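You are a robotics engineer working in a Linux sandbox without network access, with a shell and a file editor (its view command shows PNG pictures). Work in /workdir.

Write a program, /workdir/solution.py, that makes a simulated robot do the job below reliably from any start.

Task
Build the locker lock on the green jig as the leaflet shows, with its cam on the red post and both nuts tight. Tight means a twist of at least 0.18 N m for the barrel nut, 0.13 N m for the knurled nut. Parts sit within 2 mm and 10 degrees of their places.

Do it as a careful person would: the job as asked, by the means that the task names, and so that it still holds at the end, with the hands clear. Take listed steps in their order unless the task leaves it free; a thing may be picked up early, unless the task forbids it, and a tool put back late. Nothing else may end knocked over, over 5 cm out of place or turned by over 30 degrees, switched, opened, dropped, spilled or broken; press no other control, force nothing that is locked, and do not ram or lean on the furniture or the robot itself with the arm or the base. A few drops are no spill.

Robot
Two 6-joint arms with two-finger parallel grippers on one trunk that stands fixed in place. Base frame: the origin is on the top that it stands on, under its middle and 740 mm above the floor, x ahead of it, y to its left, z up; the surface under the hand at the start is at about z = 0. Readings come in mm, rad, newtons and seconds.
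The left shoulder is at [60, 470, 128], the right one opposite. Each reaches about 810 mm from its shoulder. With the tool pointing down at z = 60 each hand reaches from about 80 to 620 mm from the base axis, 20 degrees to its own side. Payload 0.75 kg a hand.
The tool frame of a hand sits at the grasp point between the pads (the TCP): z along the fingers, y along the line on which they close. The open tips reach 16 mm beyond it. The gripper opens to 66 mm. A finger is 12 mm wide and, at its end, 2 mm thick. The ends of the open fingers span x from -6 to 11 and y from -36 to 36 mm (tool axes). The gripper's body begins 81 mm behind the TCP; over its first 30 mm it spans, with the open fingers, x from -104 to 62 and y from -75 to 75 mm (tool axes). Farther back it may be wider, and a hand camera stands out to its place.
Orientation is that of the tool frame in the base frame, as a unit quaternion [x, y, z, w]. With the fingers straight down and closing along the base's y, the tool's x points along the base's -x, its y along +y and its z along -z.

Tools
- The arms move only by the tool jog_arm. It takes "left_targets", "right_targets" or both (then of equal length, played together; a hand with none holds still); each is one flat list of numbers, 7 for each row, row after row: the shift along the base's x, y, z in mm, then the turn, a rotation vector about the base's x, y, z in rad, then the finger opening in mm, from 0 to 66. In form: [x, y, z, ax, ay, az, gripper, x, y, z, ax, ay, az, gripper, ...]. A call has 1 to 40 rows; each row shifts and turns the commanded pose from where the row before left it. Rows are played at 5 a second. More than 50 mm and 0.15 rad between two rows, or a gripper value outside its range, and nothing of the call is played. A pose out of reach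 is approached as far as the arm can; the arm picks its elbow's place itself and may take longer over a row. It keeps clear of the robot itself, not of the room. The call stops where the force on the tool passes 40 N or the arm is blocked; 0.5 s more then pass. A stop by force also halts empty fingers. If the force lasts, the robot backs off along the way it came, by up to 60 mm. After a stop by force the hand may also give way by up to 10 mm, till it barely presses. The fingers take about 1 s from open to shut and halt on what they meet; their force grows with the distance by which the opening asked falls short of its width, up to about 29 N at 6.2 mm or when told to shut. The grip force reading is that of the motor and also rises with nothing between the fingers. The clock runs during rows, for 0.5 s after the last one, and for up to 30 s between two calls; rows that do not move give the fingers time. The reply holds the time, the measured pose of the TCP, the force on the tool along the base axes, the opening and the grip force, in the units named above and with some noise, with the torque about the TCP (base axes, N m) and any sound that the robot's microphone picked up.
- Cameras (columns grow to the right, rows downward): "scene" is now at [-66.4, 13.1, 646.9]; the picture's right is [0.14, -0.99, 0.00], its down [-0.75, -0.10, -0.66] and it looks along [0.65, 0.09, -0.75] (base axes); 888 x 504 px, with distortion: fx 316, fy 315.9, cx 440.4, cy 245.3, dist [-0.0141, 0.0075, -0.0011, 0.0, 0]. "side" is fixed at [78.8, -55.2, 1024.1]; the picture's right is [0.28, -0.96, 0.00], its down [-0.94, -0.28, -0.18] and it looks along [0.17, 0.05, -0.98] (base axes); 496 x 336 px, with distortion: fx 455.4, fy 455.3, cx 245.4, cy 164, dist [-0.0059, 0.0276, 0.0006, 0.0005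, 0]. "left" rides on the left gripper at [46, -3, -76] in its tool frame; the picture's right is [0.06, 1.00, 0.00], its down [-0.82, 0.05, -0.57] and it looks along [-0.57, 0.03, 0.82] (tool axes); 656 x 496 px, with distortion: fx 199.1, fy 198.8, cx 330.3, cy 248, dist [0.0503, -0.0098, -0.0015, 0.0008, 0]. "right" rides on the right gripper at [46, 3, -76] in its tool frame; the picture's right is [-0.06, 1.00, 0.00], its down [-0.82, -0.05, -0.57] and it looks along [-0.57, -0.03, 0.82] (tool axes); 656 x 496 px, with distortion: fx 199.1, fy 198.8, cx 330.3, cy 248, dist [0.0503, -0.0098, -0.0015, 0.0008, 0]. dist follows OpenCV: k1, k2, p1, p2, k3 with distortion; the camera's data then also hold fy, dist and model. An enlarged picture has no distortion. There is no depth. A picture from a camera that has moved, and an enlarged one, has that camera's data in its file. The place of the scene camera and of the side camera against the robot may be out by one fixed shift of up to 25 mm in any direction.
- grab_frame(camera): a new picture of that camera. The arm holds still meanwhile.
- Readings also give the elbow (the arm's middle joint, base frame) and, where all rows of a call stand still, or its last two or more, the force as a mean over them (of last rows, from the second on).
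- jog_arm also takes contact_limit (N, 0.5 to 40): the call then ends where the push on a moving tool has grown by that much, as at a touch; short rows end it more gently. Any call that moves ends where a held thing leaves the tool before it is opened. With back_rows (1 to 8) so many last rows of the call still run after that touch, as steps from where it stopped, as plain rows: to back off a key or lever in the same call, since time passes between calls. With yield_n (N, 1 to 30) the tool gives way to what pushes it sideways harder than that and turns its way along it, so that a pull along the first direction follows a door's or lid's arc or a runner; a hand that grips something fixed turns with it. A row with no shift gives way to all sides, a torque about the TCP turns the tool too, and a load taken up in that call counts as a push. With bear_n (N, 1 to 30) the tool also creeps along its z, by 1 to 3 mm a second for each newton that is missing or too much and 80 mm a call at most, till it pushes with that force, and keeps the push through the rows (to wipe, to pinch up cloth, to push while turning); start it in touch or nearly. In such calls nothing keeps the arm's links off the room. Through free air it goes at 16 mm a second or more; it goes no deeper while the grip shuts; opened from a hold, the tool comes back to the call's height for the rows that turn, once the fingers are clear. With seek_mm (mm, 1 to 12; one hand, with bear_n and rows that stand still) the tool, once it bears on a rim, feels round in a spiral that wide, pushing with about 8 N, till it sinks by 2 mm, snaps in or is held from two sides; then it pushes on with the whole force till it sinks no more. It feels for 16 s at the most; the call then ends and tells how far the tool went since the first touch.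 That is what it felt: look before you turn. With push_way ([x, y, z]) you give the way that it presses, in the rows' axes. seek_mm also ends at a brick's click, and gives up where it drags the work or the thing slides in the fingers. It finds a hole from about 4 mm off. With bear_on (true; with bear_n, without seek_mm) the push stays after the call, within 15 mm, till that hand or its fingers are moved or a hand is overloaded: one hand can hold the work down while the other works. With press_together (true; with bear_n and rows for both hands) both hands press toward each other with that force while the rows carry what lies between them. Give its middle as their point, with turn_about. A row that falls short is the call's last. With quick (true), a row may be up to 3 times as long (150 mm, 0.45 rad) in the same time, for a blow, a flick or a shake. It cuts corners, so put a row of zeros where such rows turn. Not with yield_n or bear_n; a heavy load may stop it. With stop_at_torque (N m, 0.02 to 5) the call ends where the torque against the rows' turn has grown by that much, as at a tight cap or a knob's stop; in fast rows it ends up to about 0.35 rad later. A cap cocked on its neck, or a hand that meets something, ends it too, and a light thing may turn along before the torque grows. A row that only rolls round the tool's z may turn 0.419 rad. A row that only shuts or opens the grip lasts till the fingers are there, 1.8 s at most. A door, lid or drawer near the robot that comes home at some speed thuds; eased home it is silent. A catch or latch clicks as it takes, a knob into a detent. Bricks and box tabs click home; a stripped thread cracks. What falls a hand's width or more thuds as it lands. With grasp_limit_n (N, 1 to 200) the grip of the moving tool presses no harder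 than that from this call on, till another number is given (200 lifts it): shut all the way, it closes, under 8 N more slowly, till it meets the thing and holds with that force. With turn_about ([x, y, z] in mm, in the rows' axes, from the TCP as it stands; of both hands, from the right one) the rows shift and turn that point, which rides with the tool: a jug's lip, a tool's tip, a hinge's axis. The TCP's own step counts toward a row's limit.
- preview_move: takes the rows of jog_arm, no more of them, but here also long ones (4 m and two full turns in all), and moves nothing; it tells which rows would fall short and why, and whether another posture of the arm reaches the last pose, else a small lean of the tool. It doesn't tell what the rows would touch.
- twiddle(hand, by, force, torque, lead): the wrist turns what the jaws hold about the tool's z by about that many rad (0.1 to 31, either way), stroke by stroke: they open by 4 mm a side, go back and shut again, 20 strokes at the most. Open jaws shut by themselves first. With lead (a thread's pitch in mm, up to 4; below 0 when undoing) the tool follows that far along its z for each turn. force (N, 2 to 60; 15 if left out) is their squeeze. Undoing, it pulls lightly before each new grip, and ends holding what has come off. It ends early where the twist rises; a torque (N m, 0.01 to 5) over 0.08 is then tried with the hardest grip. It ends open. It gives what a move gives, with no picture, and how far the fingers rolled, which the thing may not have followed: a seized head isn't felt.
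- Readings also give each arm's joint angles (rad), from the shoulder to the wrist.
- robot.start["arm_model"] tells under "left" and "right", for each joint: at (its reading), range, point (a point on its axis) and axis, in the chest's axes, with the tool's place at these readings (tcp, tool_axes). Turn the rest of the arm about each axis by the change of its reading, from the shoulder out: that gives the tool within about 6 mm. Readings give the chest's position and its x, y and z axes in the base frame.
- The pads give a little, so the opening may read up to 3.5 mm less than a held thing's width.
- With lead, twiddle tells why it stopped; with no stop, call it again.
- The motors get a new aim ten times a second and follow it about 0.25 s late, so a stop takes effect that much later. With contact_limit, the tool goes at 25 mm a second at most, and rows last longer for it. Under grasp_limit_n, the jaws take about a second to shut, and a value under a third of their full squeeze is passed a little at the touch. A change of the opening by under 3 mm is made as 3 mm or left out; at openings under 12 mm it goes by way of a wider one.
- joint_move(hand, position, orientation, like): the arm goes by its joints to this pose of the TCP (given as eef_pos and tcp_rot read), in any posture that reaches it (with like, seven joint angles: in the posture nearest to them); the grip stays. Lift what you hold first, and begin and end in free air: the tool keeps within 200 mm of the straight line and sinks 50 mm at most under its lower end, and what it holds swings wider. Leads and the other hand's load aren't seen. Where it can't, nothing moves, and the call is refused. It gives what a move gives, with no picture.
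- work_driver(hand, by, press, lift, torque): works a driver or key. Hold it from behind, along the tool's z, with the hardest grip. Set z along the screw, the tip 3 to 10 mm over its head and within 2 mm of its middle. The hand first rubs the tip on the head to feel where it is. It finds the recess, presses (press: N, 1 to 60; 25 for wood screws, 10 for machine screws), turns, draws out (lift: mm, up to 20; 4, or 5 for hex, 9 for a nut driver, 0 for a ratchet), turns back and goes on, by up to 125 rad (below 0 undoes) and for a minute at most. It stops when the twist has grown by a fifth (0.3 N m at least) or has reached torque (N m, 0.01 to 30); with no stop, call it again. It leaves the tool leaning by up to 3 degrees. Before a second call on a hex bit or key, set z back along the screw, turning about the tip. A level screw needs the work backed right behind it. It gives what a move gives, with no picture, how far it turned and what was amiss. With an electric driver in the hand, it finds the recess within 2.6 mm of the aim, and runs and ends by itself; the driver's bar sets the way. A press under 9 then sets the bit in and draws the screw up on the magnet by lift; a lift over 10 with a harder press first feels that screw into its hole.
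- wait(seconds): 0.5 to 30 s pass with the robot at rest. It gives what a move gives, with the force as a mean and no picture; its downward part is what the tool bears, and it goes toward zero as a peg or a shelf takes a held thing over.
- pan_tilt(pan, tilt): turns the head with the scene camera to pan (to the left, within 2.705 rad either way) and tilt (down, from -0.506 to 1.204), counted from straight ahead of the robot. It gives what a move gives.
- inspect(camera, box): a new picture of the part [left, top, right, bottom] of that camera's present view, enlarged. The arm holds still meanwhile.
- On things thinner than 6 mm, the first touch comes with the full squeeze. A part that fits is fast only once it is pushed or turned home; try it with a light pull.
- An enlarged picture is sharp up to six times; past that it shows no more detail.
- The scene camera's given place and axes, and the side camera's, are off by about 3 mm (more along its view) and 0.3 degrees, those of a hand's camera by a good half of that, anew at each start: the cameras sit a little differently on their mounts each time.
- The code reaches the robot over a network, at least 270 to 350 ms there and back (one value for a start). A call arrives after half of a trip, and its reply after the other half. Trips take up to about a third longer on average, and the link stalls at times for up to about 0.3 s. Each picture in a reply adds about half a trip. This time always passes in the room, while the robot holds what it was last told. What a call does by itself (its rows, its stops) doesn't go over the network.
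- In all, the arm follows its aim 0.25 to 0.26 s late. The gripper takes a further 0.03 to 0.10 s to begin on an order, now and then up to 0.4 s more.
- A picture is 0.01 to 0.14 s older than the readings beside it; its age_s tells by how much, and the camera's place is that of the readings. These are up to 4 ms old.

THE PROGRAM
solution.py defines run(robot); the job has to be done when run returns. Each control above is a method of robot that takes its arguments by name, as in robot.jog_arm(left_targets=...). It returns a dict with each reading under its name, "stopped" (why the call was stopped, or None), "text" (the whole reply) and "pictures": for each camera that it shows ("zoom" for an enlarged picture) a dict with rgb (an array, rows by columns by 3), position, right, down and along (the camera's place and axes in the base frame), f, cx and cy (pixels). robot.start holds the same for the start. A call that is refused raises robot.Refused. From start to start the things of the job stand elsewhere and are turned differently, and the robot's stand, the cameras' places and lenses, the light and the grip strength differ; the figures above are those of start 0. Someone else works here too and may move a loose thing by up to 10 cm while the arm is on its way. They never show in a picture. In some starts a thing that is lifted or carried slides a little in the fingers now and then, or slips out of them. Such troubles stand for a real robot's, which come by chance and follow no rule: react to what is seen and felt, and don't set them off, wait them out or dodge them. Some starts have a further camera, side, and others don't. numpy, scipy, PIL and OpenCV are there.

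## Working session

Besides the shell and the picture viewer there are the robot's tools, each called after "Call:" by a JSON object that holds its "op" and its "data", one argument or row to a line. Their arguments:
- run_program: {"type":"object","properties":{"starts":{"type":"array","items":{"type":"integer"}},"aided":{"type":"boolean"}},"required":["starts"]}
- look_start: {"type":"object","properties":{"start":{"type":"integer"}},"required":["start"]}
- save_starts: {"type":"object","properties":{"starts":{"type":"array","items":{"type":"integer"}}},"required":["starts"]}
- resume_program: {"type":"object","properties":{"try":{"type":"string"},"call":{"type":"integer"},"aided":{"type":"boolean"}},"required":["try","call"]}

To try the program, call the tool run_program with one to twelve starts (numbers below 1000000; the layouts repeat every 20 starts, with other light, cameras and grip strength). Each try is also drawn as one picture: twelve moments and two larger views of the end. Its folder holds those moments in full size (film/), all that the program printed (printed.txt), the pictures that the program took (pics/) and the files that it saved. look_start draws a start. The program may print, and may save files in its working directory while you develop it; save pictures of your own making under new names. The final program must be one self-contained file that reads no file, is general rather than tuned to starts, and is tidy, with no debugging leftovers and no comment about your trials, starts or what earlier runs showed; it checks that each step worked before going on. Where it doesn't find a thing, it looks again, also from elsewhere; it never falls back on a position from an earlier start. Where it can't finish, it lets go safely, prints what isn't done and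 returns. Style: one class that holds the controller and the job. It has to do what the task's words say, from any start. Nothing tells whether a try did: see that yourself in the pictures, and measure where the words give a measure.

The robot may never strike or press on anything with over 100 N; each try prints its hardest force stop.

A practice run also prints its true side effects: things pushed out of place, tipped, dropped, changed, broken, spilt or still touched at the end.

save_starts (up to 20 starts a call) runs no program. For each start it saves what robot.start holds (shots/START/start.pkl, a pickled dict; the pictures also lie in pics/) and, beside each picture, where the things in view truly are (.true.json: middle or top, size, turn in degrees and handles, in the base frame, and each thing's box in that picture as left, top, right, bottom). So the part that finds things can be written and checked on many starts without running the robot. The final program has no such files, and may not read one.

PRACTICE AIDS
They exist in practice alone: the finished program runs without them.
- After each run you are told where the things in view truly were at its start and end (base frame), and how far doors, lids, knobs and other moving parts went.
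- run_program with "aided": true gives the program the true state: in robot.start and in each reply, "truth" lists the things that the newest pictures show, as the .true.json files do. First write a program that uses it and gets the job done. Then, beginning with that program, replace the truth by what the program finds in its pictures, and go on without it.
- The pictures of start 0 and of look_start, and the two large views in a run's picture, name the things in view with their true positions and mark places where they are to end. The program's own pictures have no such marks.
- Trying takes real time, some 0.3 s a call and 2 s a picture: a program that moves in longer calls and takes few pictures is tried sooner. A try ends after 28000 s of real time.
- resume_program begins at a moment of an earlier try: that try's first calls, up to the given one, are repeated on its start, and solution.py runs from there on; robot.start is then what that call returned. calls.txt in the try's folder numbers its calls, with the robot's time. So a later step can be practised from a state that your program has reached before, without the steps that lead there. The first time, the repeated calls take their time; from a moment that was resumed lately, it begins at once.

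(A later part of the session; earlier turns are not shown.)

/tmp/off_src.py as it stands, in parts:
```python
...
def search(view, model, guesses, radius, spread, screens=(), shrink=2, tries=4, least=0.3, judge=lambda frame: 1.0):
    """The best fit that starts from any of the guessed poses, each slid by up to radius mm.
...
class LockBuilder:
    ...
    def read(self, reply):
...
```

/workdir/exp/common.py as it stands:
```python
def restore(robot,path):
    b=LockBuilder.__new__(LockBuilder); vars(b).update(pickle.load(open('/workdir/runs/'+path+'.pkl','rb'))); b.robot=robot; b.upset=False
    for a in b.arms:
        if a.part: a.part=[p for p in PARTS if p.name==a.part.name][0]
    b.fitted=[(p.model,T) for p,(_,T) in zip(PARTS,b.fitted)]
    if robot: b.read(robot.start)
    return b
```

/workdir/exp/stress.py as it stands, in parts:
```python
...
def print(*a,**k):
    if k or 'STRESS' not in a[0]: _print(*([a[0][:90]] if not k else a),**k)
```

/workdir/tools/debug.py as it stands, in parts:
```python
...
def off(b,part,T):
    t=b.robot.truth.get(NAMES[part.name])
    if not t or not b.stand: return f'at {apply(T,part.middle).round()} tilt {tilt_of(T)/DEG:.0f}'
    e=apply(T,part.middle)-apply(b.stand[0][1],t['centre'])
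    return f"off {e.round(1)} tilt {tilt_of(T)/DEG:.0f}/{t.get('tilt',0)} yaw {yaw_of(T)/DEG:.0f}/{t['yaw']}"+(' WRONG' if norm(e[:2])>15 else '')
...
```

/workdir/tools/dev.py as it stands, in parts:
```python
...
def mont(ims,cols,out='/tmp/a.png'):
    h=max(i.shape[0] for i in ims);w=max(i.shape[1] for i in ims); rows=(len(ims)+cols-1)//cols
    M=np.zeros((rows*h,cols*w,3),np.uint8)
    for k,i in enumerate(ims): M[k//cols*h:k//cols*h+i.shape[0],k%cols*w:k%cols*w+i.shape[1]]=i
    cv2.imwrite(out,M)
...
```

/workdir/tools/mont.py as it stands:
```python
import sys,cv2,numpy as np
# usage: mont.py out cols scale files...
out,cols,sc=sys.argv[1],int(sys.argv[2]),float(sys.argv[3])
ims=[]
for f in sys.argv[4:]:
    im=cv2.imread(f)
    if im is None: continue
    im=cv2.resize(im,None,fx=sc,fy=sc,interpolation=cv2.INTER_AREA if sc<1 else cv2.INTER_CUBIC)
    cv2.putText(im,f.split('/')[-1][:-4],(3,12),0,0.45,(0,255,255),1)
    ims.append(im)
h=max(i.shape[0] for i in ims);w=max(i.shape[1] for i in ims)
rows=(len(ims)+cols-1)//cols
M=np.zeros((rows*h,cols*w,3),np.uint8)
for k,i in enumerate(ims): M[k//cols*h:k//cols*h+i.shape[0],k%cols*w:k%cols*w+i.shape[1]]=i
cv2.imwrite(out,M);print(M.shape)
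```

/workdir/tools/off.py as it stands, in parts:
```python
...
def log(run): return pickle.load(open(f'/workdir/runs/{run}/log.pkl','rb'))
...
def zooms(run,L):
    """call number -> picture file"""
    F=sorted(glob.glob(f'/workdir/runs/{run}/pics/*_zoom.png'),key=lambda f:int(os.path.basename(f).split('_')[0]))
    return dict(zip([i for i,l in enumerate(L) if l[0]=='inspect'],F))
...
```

```bash
cd /workdir; tools/g 026_start35 368 1130 | grep -v "PREVIEW\|found [^l]\|DUMP" | cut -c1-170; grep "cand large" runs/026_start35/debug.txt | grep -v WRONG | cut -c1-150
```

```text
[370] STRESS DROP large washer [15.34 -1.9 63.5] yaw -0.9 lean [-1. -0.2]
[372] TROUBLE STRESS large washer
[377] search lock large washer 0.24 0.6 [1.5 2.8 48.0] yaw 0.3 lean [0.7 -37.7] off [-16.4 2.9 29.8] tilt 41/41 yaw 0/-116.0 WRONG
[379] search lock large washer 0.38 0.0 [0.8 1.4 39.2] yaw 0.9 lean [-13.5 -24.1] off [-17.3 1.8 21.1] tilt 29/41 yaw 1/-116.0 WRONG
[381] search lock door plate 0.53 0.9 [-0.0 0.0 34.1] yaw -0.0 lean [-0.1 0.] off [6. -1. 0.4] tilt 0/0 yaw -0/-90.0
[383] search lock door plate 0.72 0.9 [0.3 0.3 34.1] yaw -0.0 lean [0. 0.1] off [6.4 -0.8 0.4] tilt 0/0 yaw -0/-90.0
[404] found large washer 0.00 NOTHING
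[420] found large washer 0.00 NOTHING
[433] found large washer 0.42 off [-150. -79.5 -3.5] tilt 72/41 yaw -3/-116.0 WRONG
[537] plan large washer right 12.37 open 0 pitch 119.4 tool [-121.8 -83.2 41.9] yaw 90.0 lean [31.7 -31.7] [22.6 -22.6 0.]
[542] look large washer 0.19 like 0.9 rest -3.2 [-119.4 -69.7 21.7] yaw 1.3 lean [4.3 -30.] [11.7 10.8 6.5] off [-137.3 -69.5 3.6] tilt 32/41 yaw 1/-116.0 WRONG
[542] TROUBLE the large washer is not where it was
[549] search lock large washer 0.27 0.0 [-1.2 0.3 44.8] yaw 2.5 lean [-28.7 -10.] off [-19.7 0.9 26.7] tilt 32/41 yaw 3/-116.0 WRONG
[551] search lock large washer 0.38 0.0 [0.5 1.3 39.6] yaw -1.8 lean [-11.9 -24.6] off [-17.6 1.7 21.5] tilt 28/41 yaw -2/-116.0 WRONG
[553] search lock door plate 0.54 0.9 [-0.0 0.2 34.1] yaw -0.1 lean [-0.1 0.1] off [6. -0.9 0.4] tilt 0/0 yaw -0/-90.0
[555] search lock door plate 0.69 0.9 [0.1 0.0 34.3] yaw -0.1 lean [0. 0.1] off [6.2 -1.1 0.6] tilt 0/0 yaw -0/-90.0
[576] found large washer 0.00 NOTHING
[592] found large washer 0.00 NOTHING
[605] found large washer 0.00 NOTHING
[618] found large washer 0.00 NOTHING
[631] found large washer 0.00 NOTHING
[646] found large washer 0.00 NOTHING
[659] found large washer 0.38 off [-149.6 -2.1 -3.7] tilt 70/41 yaw -1/-116.0 WRONG
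[741] plan large washer right 16.95 open 0 pitch 79.4 tool [-119.8 5.2 42.6] yaw 45.0 lean [13.9 -13.9] [22.6 22.6 0.]
[744] look large washer 0.16 like 0.8 rest -6.8 [-142.9 3.5 18.9] yaw 0.0 lean [-0. -0.] [-12.1 6.1 3.9] off [-160.8 4.3 0.9] tilt 0/41 yaw 0/-116.0 WRONG
[744] TROUBLE the large washer is not where it was
[751] search lock large washer 0.27 0.0 [-1.4 0.4 45.0] yaw 0.9 lean [-22.2 -16.9] off [-19.7 0.9 26.9] tilt 29/41 yaw 1/-116.0 WRONG
[753] search lock large washer 0.37 0.0 [0.6 1.1 39.9] yaw -1.8 lean [-13. -24.5] off [-17.5 1.6 21.8] tilt 29/41 yaw -2/-116.0 WRONG
[755] search lock door plate 0.56 0.9 [-0.0 0.0 34.0] yaw 0.0 lean [-0.1 0.] off [6. -1.1 0.3] tilt 0/0 yaw 0/-90.0
[757] search lock door plate 0.68 0.9 [0.5 0.1 34.3] yaw -0.1 lean [-0. 0.1] off [6.6 -1. 0.6] tilt 0/0 yaw -0/-90.0
[778] found large washer 0.00 NOTHING
[794] found large washer 0.00 NOTHING
[807] found large washer 0.29 off [-147.5 -79.7 -3.5] tilt 72/41 yaw -3/-116.0 WRONG
[889] plan large washer right 10.43 open 0 pitch 107.0 tool [-119.8 -83.7 40.6] yaw -90.0 lean [34.7 -0.] [22.6 -22.6 0.]
[894] look large washer 0.18 like 0.9 rest -11.8 [-139.0 -70.2 28.5] yaw 0.2 lean [-52.6 16.9] [-10.3 10.5 13.3] off [-157.9 -69.2 9.8] tilt 75/41 yaw 0/-116.0 WRONG
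[894] TROUBLE the large washer is not where it was
[901] search lock large washer 0.27 0.5 [1.4 2.7 49.6] yaw 0.3 lean [0.7 -37.7] off [-16.5 2.8 31.4] tilt 41/41 yaw 0/-116.0 WRONG
[903] search lock large washer 0.32 0.0 [1.2 1.8 39.3] yaw -2.3 lean [-15. -25.4] off [-17. 2.2 21.2] tilt 31/41 yaw -2/-116.0 WRONG
[905] search lock door plate 0.56 0.9 [-0.2 0.0 34.2] yaw 0.0 lean [-0.1 0.1] off [5.8 -1.1 0.5] tilt 0/0 yaw 0/-90.0
[907] search lock door plate 0.67 0.9 [0.5 0.1 34.1] yaw -0.0 lean [-0. 0.1] off [6.6 -1. 0.4] tilt 0/0 yaw -0/-90.0
[928] found large washer 0.00 NOTHING
[944] found large washer 0.00 NOTHING
[957] found large washer 0.00 NOTHING
[970] found large washer 0.00 NOTHING
[983] found large washer 0.00 NOTHING
[998] found large washer 0.00 NOTHING
[1011] found large washer 0.00 NOTHING
[1024] found large washer 0.00 NOTHING
[1037] found large washer 0.00 NOTHING
[1037] TROUBLE the large washer is nowhere to be seen
[1039] search lock large washer 0.27 0.0 [-1.1 0.4 45.0] yaw 2.4 lean [-28.9 -9.4] off [-19.6 1. 26.9] tilt 32/41 yaw 2/-116.0 WRONG
[1041] search lock large washer 0.36 0.0 [0.3 1.4 40.0] yaw -1.7 lean [-11.6 -25.6] off [-17.8 1.7 21.9] tilt 29/41 yaw -2/-116.0 WRONG
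[1043] search lock door plate 0.56 0.9 [-0.0 0.0 34.1] yaw -0.0 lean [-0.1 -0.] off [6. -1.1 0.4] tilt 0/0 yaw -0/-90.0
[1045] search lock door plate 0.70 0.9 [0.2 0.3 34.3] yaw -0.0 lean [-0. 0.1] off [6.3 -0.8 0.6] tilt 0/0 yaw -0/-90.0
[1066] found large washer 0.00 NOTHING
[1082] found large washer 0.00 NOTHING
[1095] found large washer 0.00 NOTHING
[1108] found large washer 0.43 off [8.6 -0. 2.] tilt 51/41 yaw -1/-116.0
[1108] plan large washer left 21.94 open 0 pitch 50.8 tool [29.8 -12.8 47.0] yaw -135.0 lean [0. 0.] [12.2 29.5 0.]
[1110] look large washer 0.63 like 0.8 rest -0.6 [24.1 -1.6 17.8] yaw -5.0 lean [36.5 -9.7] [-2.9 -0.2 -2.5] off [6.8 -1. -0.4] tilt 41/41 yaw -5/-116.0
[1110] plan large washer left 13.73 open 46 pitch 0.0 tool [35.5 -3.8 26.2] yaw 0.1 lean [36.5 -9.7] 
[1112] look large washer 0.74 like 0.9 rest -1.4 [23.4 -1.7 17.0] yaw 2.0 lean [36.6 -9.7] [-0.6 -0.0 -0.8] off [6.2 -1.1 -1.2] tilt 41/41 yaw 2/-116.0
[1112] plan large washer left 14.36 open 46 pitch 0.0 tool [34.9 -3.8 25.4] yaw 0.2 lean [36.6 -9.7] 
[1114] again large washer 0.79 [23.3 -1.6 17.3] yaw 2.1 lean [36.4 -9.5] [-0.1 0.0 0.3 -0.1 -0.2 0.0]
[1120] width 30.70 [0.3 0.2 0.1 -0.0 -0.0 0.1]
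[1120] aside [7.78 7.7 1.]
[1122] again large washer 0.82 [31.5 4.6 55.2] yaw 2.5 lean [38. -8.7] [0.1 -0.0 0.0 -0.2 2. 0.6]
[1124] lock 0.56 [0.4 0.2 27.1] yaw -90.6 lean [0. -0.1]
[1126] again large washer 0.79 [-0.0 0.6 66.8] yaw -59.9 lean [0.2 -0.3] [-0.0 0.0 0.0 0.2 0.1 -0.]
[56]   cand large washer 0.120 0.78 0.84 off [ 5.1 -0.8  0. ] tilt 0/0 yaw -0/-108.0
[110]   cand large washer 0.120 0.78 0.84 off [ 5.2 -0.8  0. ] tilt 0/0 yaw -0/-108.0
[179]   cand large washer 0.121 0.78 0.84 off [ 5.2 -0.8  0. ] tilt 0/0 yaw -0/-108.0
[413]   cand large washer 0.113 0.34 0.74 off [ 4.9  5.  -2.2] tilt 30/41 yaw -8/-116.0
[585]   cand large washer 0.115 0.29 0.81 off [ 5.6  5.5 -0.6] tilt 37/41 yaw -13/-116.0
[587]   cand large washer 0.039 0.14 0.77 off [10.7  3.9  1.6] tilt 48/41 yaw -10/-116.0
[590]   cand large washer 0.031 0.30 0.79 off [ 7.7  5.1 -0.1] tilt 39/41 yaw -11/-116.0
[611]   cand large washer 0.115 0.34 0.84 off [  3.4   0.4 -10. ] tilt 0/41 yaw -0/-116.0
[612]   cand large washer 0.059 0.38 0.84 off [ 8.2 -0.7  2.3] tilt 52/41 yaw -4/-116.0
[618]   cand large washer 0.023 0.35 0.81 off [ 6.   3.2 -1.6] tilt 33/41 yaw -2/-116.0
[639]   cand large washer 0.161 0.34 0.95 off [ 6.3 -2.   0.7] tilt 43/41 yaw 3/-116.0
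[642]   cand large washer 0.066 0.26 0.97 off [ 9.1 -2.1 -1.3] tilt 34/41 yaw 2/-116.0
[646]   cand large washer 0.028 0.31 0.86 off [ 7.6 -5.2 -3.8] tilt 23/41 yaw 0/-116.0
[787]   cand large washer 0.127 0.34 0.81 off [ 5.   4.9 -2.4] tilt 29/41 yaw -7/-116.0
[937]   cand large washer 0.134 0.38 0.89 off [7.8 2.4 4. ] tilt 67/41 yaw 3/-116.0
[943]   cand large washer 0.027 0.31 0.81 off [8.5 5.6 0.5] tilt 43/41 yaw -10/-116.0
[963]   cand large washer 0.117 0.34 0.78 off [  3.2   0.4 -10. ] tilt 0/41 yaw -0/-116.0
[964]   cand large washer 0.062 0.30 0.87 off [ 8.6 -0.1  2.2] tilt 52/41 yaw -7/-116.0
[970]   cand large washer 0.021 0.28 0.69 off [ 3.1  3.2 -6.6] tilt 13/41 yaw 0/-116.0
[991]   cand large washer 0.165 0.34 0.95 off [ 6.6 -1.4  0.2] tilt 41/41 yaw 3/-116.0
[998]   cand large washer 0.027 0.29 0.90 off [ 7.5 -5.1 -4.1] tilt 22/41 yaw 3/-116.0
[1075]   cand large washer 0.127 0.33 0.82 off [7.7 5.2 0.8] tilt 44/41 yaw -5/-116.0
[1077]   cand large washer 0.073 0.13 0.81 off [10.1  4.9  2.1] tilt 52/41 yaw -10/-116.0
[1079]   cand large washer 0.034 0.31 0.81 off [8.  5.9 0.8] tilt 44/41 yaw -12/-116.0
[1101]   cand large washer 0.119 0.45 0.90 off [ 8.6 -0.   2. ] tilt 51/41 yaw -1/-116.0
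[1102]   cand large washer 0.070 0.40 0.84 off [ 8.5 -0.4  2.3] tilt 52/41 yaw -4/-116.0
[1108]   cand large washer 0.018 0.31 0.74 off [ 4.9  4.4 -5. ] tilt 18/41 yaw -1/-116.0
```

```bash
cd /workdir; tools/g 026_start35 1130 1365 | grep -v "PREVIEW\|found [^l]\|DUMP\|tighten\|wiggle" | cut -c1-170
```

```text
[1143] again large washer 0.62 [0.2 -0.4 39.1] yaw -59.7 lean [0.7 0.3] [-0.0 0.0 0.1 0.1 0.3 -0.]
[1143] inserted large washer [0.29 -0.4 39.1] yaw -59.7 lean [0.7 0.3]
[1146] again large washer 0.77 [-0.1 -0.4 36.2] yaw -59.7 lean [0.2 0.1] [-0.4 0.0 -2.9 0.2 -0.5 -0.]
[1146] RELEASED large washer [-0.11 -0.4 36.2] yaw -59.7 lean [0.2 0.1] off [6. -1.5 -0.7] tilt 0/0 yaw -60/178.0
[1154] plan barrel nut right 18.42 open 41 pitch 28.0 tool [-73.8 -376.6 17.3] yaw 95.7 lean [-2.7 26.8] 
[1159] look barrel nut 0.83 like 0.6 rest -0.1 [-73.1 -381.4 -0.0] yaw 5.7 lean [-0.1 0.3] [0.3 -1.1 -0.0] off [5.7 -1.3 -0.5] tilt 0/0 yaw 6/-174.0
[1166] plan barrel nut right 17.90 open 41 pitch 28.0 tool [-73.5 -377.6 17.2] yaw 95.7 lean [-2.7 27.] 
[1168] again barrel nut 0.80 [-73.1 -381.6 0.2] yaw 5.6 lean [-0.1 0.3] [0. -0.2 0.3 -0.0 -0.0 -0.0]
[1172] width 25.90 [0.1 -0.8 -0.8 0.7 -0.5 0.4]
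[1174] again barrel nut 0.87 [-74.2 -379.5 40.1] yaw 5.2 lean [-0.4 -0.6] [0.1 0.3 0.1 0.1 -0.2 -0.0]
[1176] setdown 1.70 [-135.2 -223.2 16.5] yaw 60.0 lean [13.7 23.8] part [-136.7 -226.1 0.2] yaw -30.1 lean [-0.9 0.5]
[1187] again barrel nut 0.83 [-136.6 -225.7 0.1] yaw -30.1 lean [0.1 0.2] [-0.1 0.0 -0.1 0.4 0.9 -0.0]
[1190] plan barrel nut right 0.41 open 41 pitch 0.0 tool [-136.6 -225.7 17.6] yaw 59.9 lean [0.1 0.2] 
[1193] look barrel nut 0.84 like 0.9 rest 0.0 [-136.6 -225.9 0.1] yaw 30.0 lean [-0. -0.] [0.0 -0.2 -0.0] off [5.7 -1.7 -0.4] tilt 0/0 yaw 30/150.0
[1194] plan barrel nut right 0.01 open 41 pitch 0.0 tool [-136.6 -225.9 17.6] yaw 60.0 lean [-0. -0.] 
[1196] again barrel nut 0.83 [-136.3 -226.1 -0.1] yaw 29.9 lean [-0.1 0.] [0.2 -0.1 -0.2 -0.0 -0.0 -0.0]
[1200] width 25.90 [-1.0 0.8 -1.1 -0.8 -0.9 0.1]
[1202] again barrel nut 0.79 [-136.5 -225.2 38.9] yaw 30.3 lean [-0.2 -0.2] [0.0 0.1 0.3 0.0 -0.2 0.5]
[1205] lock 0.54 [0.4 -0.1 27.4] yaw -89.9 lean [-0. 0.]
[1207] again barrel nut 0.80 [1.2 0.8 69.1] yaw -179.8 lean [-0.2 -0.2] [-0.0 -0.0 0.0 0.1 -0.1 0.0]
[1217] again barrel nut 0.82 [0.3 0.2 46.6] yaw 179.9 lean [0.5 -0.2] [-0.0 -0.0 -0.0 -0.0 0.0 -0.0]
[1217] inserted barrel nut [0.32 0.2 46.6] yaw 179.9 lean [0.5 -0.2]
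[1219] stroke 31.05 False 2.7 [-0.3 0.3 61.3] yaw -81.0 lean [0.3 -1.2] w 25.9 0.0 0.4 [9.0, 89.0, -99.0, -108.0, -108.0]
[1222] again barrel nut 0.77 [0.0 -0.2 44.9] yaw -110.5 lean [0.1 0.3] [0.0 -0.2 -0.4 -0.2 0.1 0.0]
[1225] gripped 26.40 [0.1 0.3 -0.8 0.1 0.5 -0.0]
[1227] stroke 24.09 False 2.7 [-0.0 -0.1 59.6] yaw -81.5 lean [0.6 0.] w 26.4 0.0 0.3 [69.0, 89.0, -99.0, -108.0, -108.0]
[1230] again barrel nut 0.83 [0.4 -0.3 43.5] yaw -50.3 lean [0.1 -0.] [0.4 -0.3 -0.1 0.0 0.0 1.1]
[1233] gripped 26.40 [-0.7 -0.5 -0.8 -0.0 1.0 0.1]
[1235] stroke 18.13 False 2.7 [0.1 -0.9 58.1] yaw -81.9 lean [1. 0.2] w 26.4 0.1 5.4 [128.0, 89.0, -99.0, -108.0, -108.0]
[1238] again barrel nut 0.81 [-0.2 -0.0 41.7] yaw 8.8 lean [0. 0.1] [-0.2 -0.0 -0.5 -0.0 0.0 0.7]
[1243] gripped 26.40 [-0.4 0.0 -0.8 0.0 -0.0 0.1]
[1245] stroke 10.70 False 2.7 [-0.2 -0.4 56.0] yaw -81.0 lean [-0.1 0.2] w 26.4 0.0 1.3 [-171.0, 89.0, -100.0, -108.0, -108.0]
[1249] again barrel nut 0.82 [-0.3 0.2 39.9] yaw 69.3 lean [0.3 0.] [-0.3 0.2 -0.5 -0.0 0.3 0.4]
[1252] gripped 26.40 [0.3 -0.0 -0.2 -0.7 0.0 -0.0]
[1254] SAID stopped in row 35 (right hand): the torque grew by the amount asked; the commanded pose is now the measured one
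[1254] stroke 3.04 True 2.1 [-0.3 0.4 54.6] yaw -43.6 lean [-0. 0.8] w 26.6 -0.1 -0.1 [-73.0, 89.0, -98.0, -108.0, -108.0]
[1267] again barrel nut 0.79 [-0.2 0.3 39.2] yaw 156.6 lean [-0.1 0.2] [-0.2 0.3 0.4 -0.1 -0.1 0.8]
[1267] RELEASED barrel nut [-0.21 0.3 39.2] yaw 156.6 lean [-0.1 0.2] off [5.8 -0.8 0.7] tilt 0/0 yaw 157/-83.0
[1269] plan drive washer right 4.51 open 35 pitch 0.0 tool [-3.9 -185.8 33.] yaw 71.6 lean [0. 0.] 
[1271] look drive washer 0.75 like 0.9 rest 8.7 [-4.8 -189.6 18.7] yaw 162.0 lean [-0. -0.] [0.1 -0.5 -0.2] off [5.6 -1.7 -0.2] tilt 0/0 yaw 162/-108.0
[1272] plan drive washer right 4.52 open 35 pitch 0.0 tool [-3.8 -186.4 32.7] yaw 72.0 lean [-0. -0.] 
[1274] again drive washer 0.80 [-4.8 -189.5 18.9] yaw 162.2 lean [-0. -0.] [0.0 0.0 0.2 -0. 0. 0.2]
[1279] width 19.70 [0.0 -0.4 -0.9 -0.2 -0.7 -0.4]
[1281] again drive washer 0.73 [-5.7 -189.0 56.8] yaw 161.7 lean [0.3 -0.3] [-0.0 -0.0 0.2 0.0 0.4 -0.4]
[1283] lock 0.61 [-0.3 0. 27.5] yaw -90.8 lean [0.1 0.1]
[1285] again drive washer 0.72 [-11.4 0.5 64.1] yaw 179.8 lean [1. 0.7] [-0.0 -0.1 0.1 -0.5 0.1 0.2]
[1312] again drive washer 0.70 [-8.4 2.4 61.6] yaw 179.6 lean [0.9 -0.1] [0.0 0.0 -0.0 0.0 -0.1 -0.3]
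[1312] inserted drive washer [-8.42 2.4 61.6] yaw 179.6 lean [0.9 -0.1]
[1314] again drive washer 0.71 [-8.5 2.3 61.5] yaw 179.6 lean [0.6 -0.6] [-0. -0.0 0.0 -0.0 0.0 -0.0]
[1336] again drive washer 0.70 [-8.9 2.0 60.7] yaw -179.8 lean [0.8 -0.5] [-0. 0.0 -0.0 0.0 0. 0.3]
[1336] inserted drive washer [-8.92 2.0 60.7] yaw -179.8 lean [0.8 -0.5]
[1338] again drive washer 0.71 [-8.5 1.9 60.5] yaw 179.6 lean [0.7 -0.7] [0.0 0. -0.0 0.0 -0.0 0.0]
[1360] again drive washer 0.69 [-9.3 2.3 58.9] yaw 180.0 lean [0.7 0.1] [0. -0.0 0.0 -0.0 0.0 0.1]
[1360] inserted drive washer [-9.31 2.3 58.9] yaw 180.0 lean [0.7 0.1]
[1360] TROUBLE the drive washer does not go on
[1360] Traceback (most recent call last):
[1360] calls 1360 real 3300 in robot 1693
```

```bash
cd /workdir; tools/g 026_start35 1279 1296 a | cut -c1-170; cat > /tmp/c.py <<'E'
import re,glob,numpy as np
np.set_printoptions(suppress=True,precision=2,linewidth=200)
R=[]
for f in glob.glob('/workdir/runs/026_*/debug.txt'):
    seen=set()
    for l in open(f):
        m=re.match(r'\[(\d+)\]   cand (.*?) ([\d.]+) ([\d.]+) ([\d.]+) off (\[.*?\])',l)
        if m: R.append((float(m[3]),float(m[4])*(.5+.5*float(m[5])),'WRONG' in l,m[2],f[14:25],m[1],m[6]))
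A=np.array([r[:3] for r in R])
hb=[0,.02,.04,.06,.09,.12,1]; sb=[0,.2,.25,.3,.36,.42,.5,.6,1]
for w in (0,1):
    print('wrong' if w else 'right'); print(np.histogram2d(A[A[:,2]==w,0],A[A[:,2]==w,1],[hb,sb])[0].astype(int))
for r in R:
    if r[2] and r[0]>.06 and r[1]>.3: print(r)
# first glide over the lock
G=[]
for f in glob.glob('/workdir/runs/02[456]_*/debug.txt'):
    ls=open(f).read().split('\n')
    for i,l in enumerate(ls):
        if re.match(r'\[\d+\] lock ',l):
            m=re.search(r'glide \d+ \[(.*?)\]',ls[i+1]); m0=re.search(r'glide \d+ \[(.*?)\]',ls[i-1])
            if m and m0: G.append(np.r_[np.array(m0[1].split(),float)[:3],np.array(m[1].split(),float)[:3]])
G=np.array(G); print(len(G)); print(np.percentile(G,[0,1,5,50,95,99,100],axis=0))
E
python /tmp/c.py
```

```text
[1279] width 19.70 [0.0 -0.4 -0.9 -0.2 -0.7 -0.4]
[1279] aside [0. 0. 1.]
[1280] glide 6 [-0.5 0.37 -0.3 0.2 -0.0 -0.1] [-0. -3. 6. 1. -2. 3.]
[1281] again drive washer 0.73 [-5.7 -189.0 56.8] yaw 161.7 lean [0.3 -0.3] [-0.0 -0.0 0.2 0.0 0.4 -0.4]
[1281] travel right 1 0.04 10.72
[1282] glide 7 [1.5 -1.56 1.1 -0.0 -0.1 -0.1] [0. -2. 5. 1. -2. 3.]
[1283] lock 0.61 [-0.3 0. 27.5] yaw -90.8 lean [0.1 0.1]
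[1284] glide 2 [-10.9 0.66 -4.0 -0.1 0.9 0.3] [-0. -2. 5. 1. -1. 2.]
[1285] again drive washer 0.72 [-11.4 0.5 64.1] yaw 179.8 lean [1. 0.7] [-0.0 -0.1 0.1 -0.5 0.1 0.2]
[1286] steer [-21. -2. 0. 0. -7. -11.] [19. -0. 2. 3. 2. 7.] [-10.73 1.1 -0.5 -0.3 1.1 0.6]
[1287] steer [-13. -1. 0. -19. -4. 0.] [13. 1. -0. 18. 4. 4.] [-10.23 1.2 -0.3 -0.3 1.0 0.4]
[1288] steer [-13. 0. 0. -18. -3. 0.] [14. -0. 0. 13. 2. 7.] [-10.06 1.5 -0.2 -0.2 0.7 0.2]
[1289] steer [-19. 0. 0. 0. -2. -16.] [16. 0. -0. 10. 2. 5.] [-10.06 1.5 -0.1 -0.1 1.3 0.5]
[1290] steer [-11. 0. 0. -22. -2. 0.] [11. -0. 0. 21. -0. -1.] [-9.73 1.9 -0.0 -0.0 1.2 0.6]
[1291] steer [-11. 0. 0. -21. 0. 0.] [12. -0. -0. 17. -1. -0.] [-9.4 2.05 0.1 -0.0 1. 0.7]
[1292] steer [-12. 0. 0. -17. 0. 0.] [12. -1. 1. 16. -0. 0.] [-9.19 1.9 0.2 -0.0 0.9 0.7]
[1293] steer [-18. 0. 0. 0. 0. 0.] [17. -0. -0. 3. 0. 2.] [-9.12 1.9 0.3 -0.0 1.1 0.5]
[1294] sink [-10. 4. 0. -19. 0. 0.] [-8.9 1.95 8.7 -0.0 1. 0.5] 9.30
[1295] sink [-11. 6. 0. -17. 0. 0.] [-8.85 1.8 8.6 -0.0 0.8 0.6] 0.20
[1296] steer [-17. 3. 27. 0. -35. 0.] [16. -9. -5. 9. 5. -0.] [-9.97 2.8 6.3 0.7 1.1 0.4]
right
[[  1   1   1   0   0   0   0   0]
 [  1   1   5   2   1  17   0   0]
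 [  0   0   0   3   3   0   1   0]
 [  1   0   2   0   1   2   1   4]
 [  0   0   2   2   0   6   1  19]
 [  1   0   0  11   0   2  15 355]]
wrong
[[  3   0   0   1   0   0   0   0]
 [ 79  11  14   7   4   1   1   0]
 [ 35   7  12   0   8   2   3   0]
 [ 39  15  22   4   3   1   0   0]
 [ 19  21  18   0   4   2   3   0]
 [103  41  65  27   5  10   6   3]]
(0.211, 0.35335, True, 'large washer', '026_start36', '53', '[148.6 -32.4 -19. ]')
(0.199, 0.33775, True, 'large washer', '026_start36', '123', '[149.6 -32.5 -19. ]')
(0.262, 0.37635, True, 'large washer', '026_start24', '64', '[-37.5 464.4 -11.1]')
(0.106, 0.44880000000000003, True, 'barrel', '026_start24', '69', '[ 100.4 -553.     7.6]')
(0.264, 0.34965, True, 'large washer', '026_start24', '215', '[-42.  452.9   8.6]')
(0.106, 0.46799999999999997, True, 'barrel', '026_start24', '219', '[  99.3 -582.4    7.5]')
(0.303, 0.30710000000000004, True, 'barrel nut', '026_start32', '57', '[  81.9 -168.2    2.3]')
(0.333, 0.306, True, 'large washer', '026_start32', '62', '[ 79.  433.3 -19. ]')
(0.208, 0.52205, True, 'barrel', '026_start32', '66', '[ -66.8 -551.7    8.2]')
(0.302, 0.3154, True, 'barrel nut', '026_start32', '106', '[  81.8 -168.2    2.3]')
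(0.332, 0.3315, True, 'large washer', '026_start32', '111', '[ 79.1 433.4 -19. ]')
(0.208, 0.5292, True, 'barrel', '026_start32', '115', '[ -61.5 -552.3    8. ]')
(0.23, 0.5247, True, 'large washer', '026_start34', '56', '[ 67.3 272.6 -11.5]')
(0.118, 0.39690000000000003, True, 'drive washer', '026_start34', '412', '[ -25.9 -159.9   15.3]')
(0.12, 0.37800000000000006, True, 'drive washer', '026_start34', '446', '[ -25.7 -160.    15.1]')
(0.119, 0.36855000000000004, True, 'drive washer', '026_start34', '511', '[ -23.7 -159.2   15.4]')
(0.061, 0.37800000000000006, True, 'drive washer', '026_start34', '514', '[ -25.7 -163.1   15. ]')
(0.131, 0.31185, True, 'drive washer', '026_start34', '817', '[ -29.6 -218.6   11.6]')
(0.118, 0.36855000000000004, True, 'drive washer', '026_start34', '818', '[ -26.6 -169.    15.2]')
(0.07, 0.30225, True, 'drive washer', '026_start34', '835', '[ -13.  -145.6   19.4]')
(0.252, 0.34919999999999995, True, 'barrel nut', '026_start13', '45', '[ 35.3 397.3   9.3]')
(0.22, 0.4455, True, 'large washer', '026_start13', '54', '[288.9 186.4 -19. ]')
(0.251, 0.3589, True, 'barrel nut', '026_start13', '174', '[ 39.8 399.2   2.3]')
(0.214, 0.32899999999999996, True, 'large washer', '026_start35', '54', '[ 79.1 136.2  -9.8]')
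(0.101, 0.5487, True, 'barrel', '026_start35', '59', '[ 88.8 -80.9   3.9]')
(0.1, 0.53865, True, 'barrel', '026_start35', '113', '[ 88.8 -79.5   3.9]')
(0.211, 0.351, True, 'large washer', '026_start35', '177', '[144.5 165.  -19. ]')
(0.088, 0.3145, True, 'large washer', '026_start35', '801', '[-28.4  83.6 -18. ]')
(0.07, 0.3024, True, 'large washer', '026_start35', '1089', '[-28.6  83.4 -18. ]')
(0.13, 0.3476, True, 'door plate', '026_start29', '43', '[-52.  108.   26.3]')
(0.192, 0.309, True, 'barrel', '026_start29', '58', '[-190.2 -285.1    7.3]')
(0.286, 0.46, True, 'large washer', '026_start29', '262', '[122.8 122.9  -6.7]')
(0.186, 0.52735, True, 'barrel', '026_start29', '264', '[-147.3 -250.9    5.2]')
(0.287, 0.45, True, 'large washer', '026_start29', '305', '[120.  124.6  -3.6]')
(0.191, 0.52735, True, 'barrel', '026_start29', '307', '[-144.2 -251.7    5.3]')
(0.086, 0.47, True, 'barrel', '026_start29', '309', '[-122.  -257.6    5.2]')
(0.285, 0.45, True, 'large washer', '026_start29', '362', '[118.2 122.1  -7. ]')
(0.196, 0.50745, True, 'barrel', '026_start29', '364', '[-137.7 -251.1    5.2]')
(0.086, 0.3705, True, 'barrel', '026_start29', '366', '[ -80.4 -232.2    5.6]')
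(0.15, 0.45569999999999994, True, 'drive washer', '026_start37', '50', '[-24.3  50.    9. ]')
(0.28, 0.7029, True, 'barrel', '026_start37', '55', '[29.8 -3.7  9.1]')
(0.175, 0.3276, True, 'barrel', '026_start37', '56', '[ -43.1 -516.7    8.9]')
(0.276, 0.3589, True, 'cam', '026_start37', '57', '[ 53.3 540.2 -19.4]')
(0.149, 0.45569999999999994, True, 'drive washer', '026_start37', '117', '[-24.3  50.    9. ]')
(0.176, 0.32175, True, 'barrel', '026_start37', '123', '[ -43.9 -516.9    9. ]')
(0.149, 0.45325, True, 'drive washer', '026_start37', '188', '[-24.2  50.1   9. ]')
(0.281, 0.6830999999999999, True, 'barrel', '026_start37', '193', '[29.8 -2.2  8.9]')
(0.175, 0.32175, True, 'barrel', '026_start37', '194', '[ -46.1 -518.2    8.9]')
(0.276, 0.33325, True, 'cam', '026_start37', '195', '[ 83.6 504.4  17.7]')
(0.15, 0.44639999999999996, True, 'drive washer', '026_start37', '255', '[-24.6  49.5   8.9]')
(0.281, 0.6965, True, 'barrel', '026_start37', '259', '[29.9 -3.7  8.9]')
(0.176, 0.3276, True, 'barrel', '026_start37', '260', '[ -41.4 -515.7    9. ]')
(0.276, 0.3724, True, 'cam', '026_start37', '267', '[ 53.2 540.  -19.4]')
(0.15, 0.45569999999999994, True, 'drive washer', '026_start37', '292', '[-24.2  50.1   9.1]')
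(0.175, 0.3276, True, 'barrel', '026_start37', '297', '[ -46.2 -518.2    8.9]')
(0.152, 0.43709999999999993, True, 'drive washer', '026_start37', '334', '[-24.3  49.9   9. ]')
(0.176, 0.32175, True, 'barrel', '026_start37', '339', '[ -47.6 -537.8   10.1]')
(0.185, 0.3168, True, 'drive washer', '026_start37', '463', '[  8.4 405.6   8.7]')
(0.187, 0.3168, True, 'drive washer', '026_start37', '557', '[  8.4 405.6   8.7]')
(0.215, 0.32899999999999996, True, 'large washer', '026_start38', '54', '[206.1  46.5 -19. ]')
(0.17, 0.40385, True, 'large washer', '026_start25', '60', '[ 12.  536.9 -19. ]')
(0.105, 0.53935, True, 'barrel', '026_start25', '64', '[ 103.2 -443.9    7.6]')
(0.117, 0.36269999999999997, True, 'drive washer', '026_start25', '414', '[ -23.7 -172.9   15.3]')
(0.18, 0.369, True, 'drive washer', '026_start25', '429', '[ -12.2 -151.2   19.3]')
205
[[ -5.52  -3.2   -3.48 -10.9   -3.62  -6.59]
 [ -3.23  -2.42  -2.99  -2.18  -1.92  -5.04]
 [ -2.22  -1.53  -2.42  -1.78  -1.35  -4.22]
 [ -0.27  -0.06   0.45   0.12   0.07  -0.32]
 [  1.82   1.77   2.32   1.87   1.5    1.81]
 [  2.72   3.03   2.89   2.47   2.11   2.63]
 [  4.63   4.64   3.59  12.82   3.32   3.38]]
```

```bash
cd /workdir; grep -E "cand barrel [0-9]|found barrel [0-9]|look barrel [0-9]" runs/026_start37/debug.txt | head -22 | cut -c1-170; cd runs/026_start37; ls o00*top* ; python - <<'E'
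exec(open('/workdir/tools/off.py').read())
L=log('026_start37'); Z=zooms('026_start37',L)
os.system(f'python /workdir/tools/mont.py /tmp/m.jpg 3 0.8 {Z[54]} {Z[55]} o0238_look.jpg')
E
```

```text
[55]   cand barrel 0.280 0.71 0.98 off [29.8 -3.7  9.1] tilt 132/28 yaw 146/162.0 WRONG
[56]   cand barrel 0.175 0.56 0.17 off [ -43.1 -516.7    8.9] tilt 126/28 yaw -95/162.0 WRONG
[56] found barrel 0.70 off [29.8 -3.7  9.1] tilt 132/28 yaw 146/162.0 WRONG
[122]   cand barrel 0.281 0.56 0.95 off [-3.7 -6.8 10.4] tilt 29/28 yaw 71/162.0
[123]   cand barrel 0.176 0.55 0.17 off [ -43.9 -516.9    9. ] tilt 126/28 yaw -87/162.0 WRONG
[123] found barrel 0.55 off [-3.7 -6.8 10.4] tilt 29/28 yaw 71/162.0
[193]   cand barrel 0.281 0.69 0.98 off [29.8 -2.2  8.9] tilt 132/28 yaw 161/162.0 WRONG
[194]   cand barrel 0.175 0.55 0.17 off [ -46.1 -518.2    8.9] tilt 126/28 yaw -95/162.0 WRONG
[194] found barrel 0.68 off [29.8 -2.2  8.9] tilt 132/28 yaw 161/162.0 WRONG
[238] look barrel 0.35 like 0.17 rest 9.29 [156.56 215.2   27.49] yaw -128.1 lean [32.8 -3.1] [ 2.22 -8.08 -1.1 ] off [ 43.1 -10.2  20.4] tilt 35/28 yaw -128/162.0 WRONG
[259]   cand barrel 0.281 0.70 0.99 off [29.9 -3.7  8.9] tilt 132/28 yaw 161/162.0 WRONG
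[260]   cand barrel 0.176 0.56 0.17 off [ -41.4 -515.7    9. ] tilt 126/28 yaw -87/162.0 WRONG
[261]   cand barrel 0.095 0.40 0.18 off [ -31.6 -511.6    8.9] tilt 126/28 yaw 171/162.0 WRONG
[262]   cand barrel 0.048 0.40 0.95 off [-269.1  121.     1.9] tilt 78/28 yaw 111/162.0 WRONG
[263]   cand barrel 0.028 0.49 0.92 off [-3.8 -6.9 10.4] tilt 29/28 yaw -107/162.0
[264]   cand barrel 0.025 0.26 0.98 off [-244.8 -676.5    1.9] tilt 78/28 yaw -109/162.0 WRONG
[265]   cand barrel 0.022 0.44 0.93 off [-230.4  137.5   -1. ] tilt 101/28 yaw -11/162.0 WRONG
[266]   cand barrel 0.021 0.59 0.91 off [29.3  4.6  9. ] tilt 131/28 yaw -23/162.0 WRONG
[266] found barrel 0.48 off [29.9 -3.7  8.9] tilt 132/28 yaw 161/162.0 WRONG
[272] look barrel 0.69 like 0.88 rest 5.31 [145.97 206.63  23.8 ] yaw -169.6 lean [33.5  2.4] [ -8.53 -15.15  -4.79] off [ 32.6 -18.   16.6] tilt 36/28 yaw -170/162.0 WRO
[275] look barrel 0.36 like 0.61 rest 14.76 [134.54 225.89  34.46] yaw 60.1 lean [ 34.3 -18. ] [-11.43  19.26  10.66] off [21.3 -1.7 26.7] tilt 43/28 yaw 60/162.0 WRONG
[296]   cand barrel 0.280 0.55 0.97 off [-3.7 -6.8 10.4] tilt 29/28 yaw 68/162.0
o0059_top.jpg
(404, 2130, 3)
```

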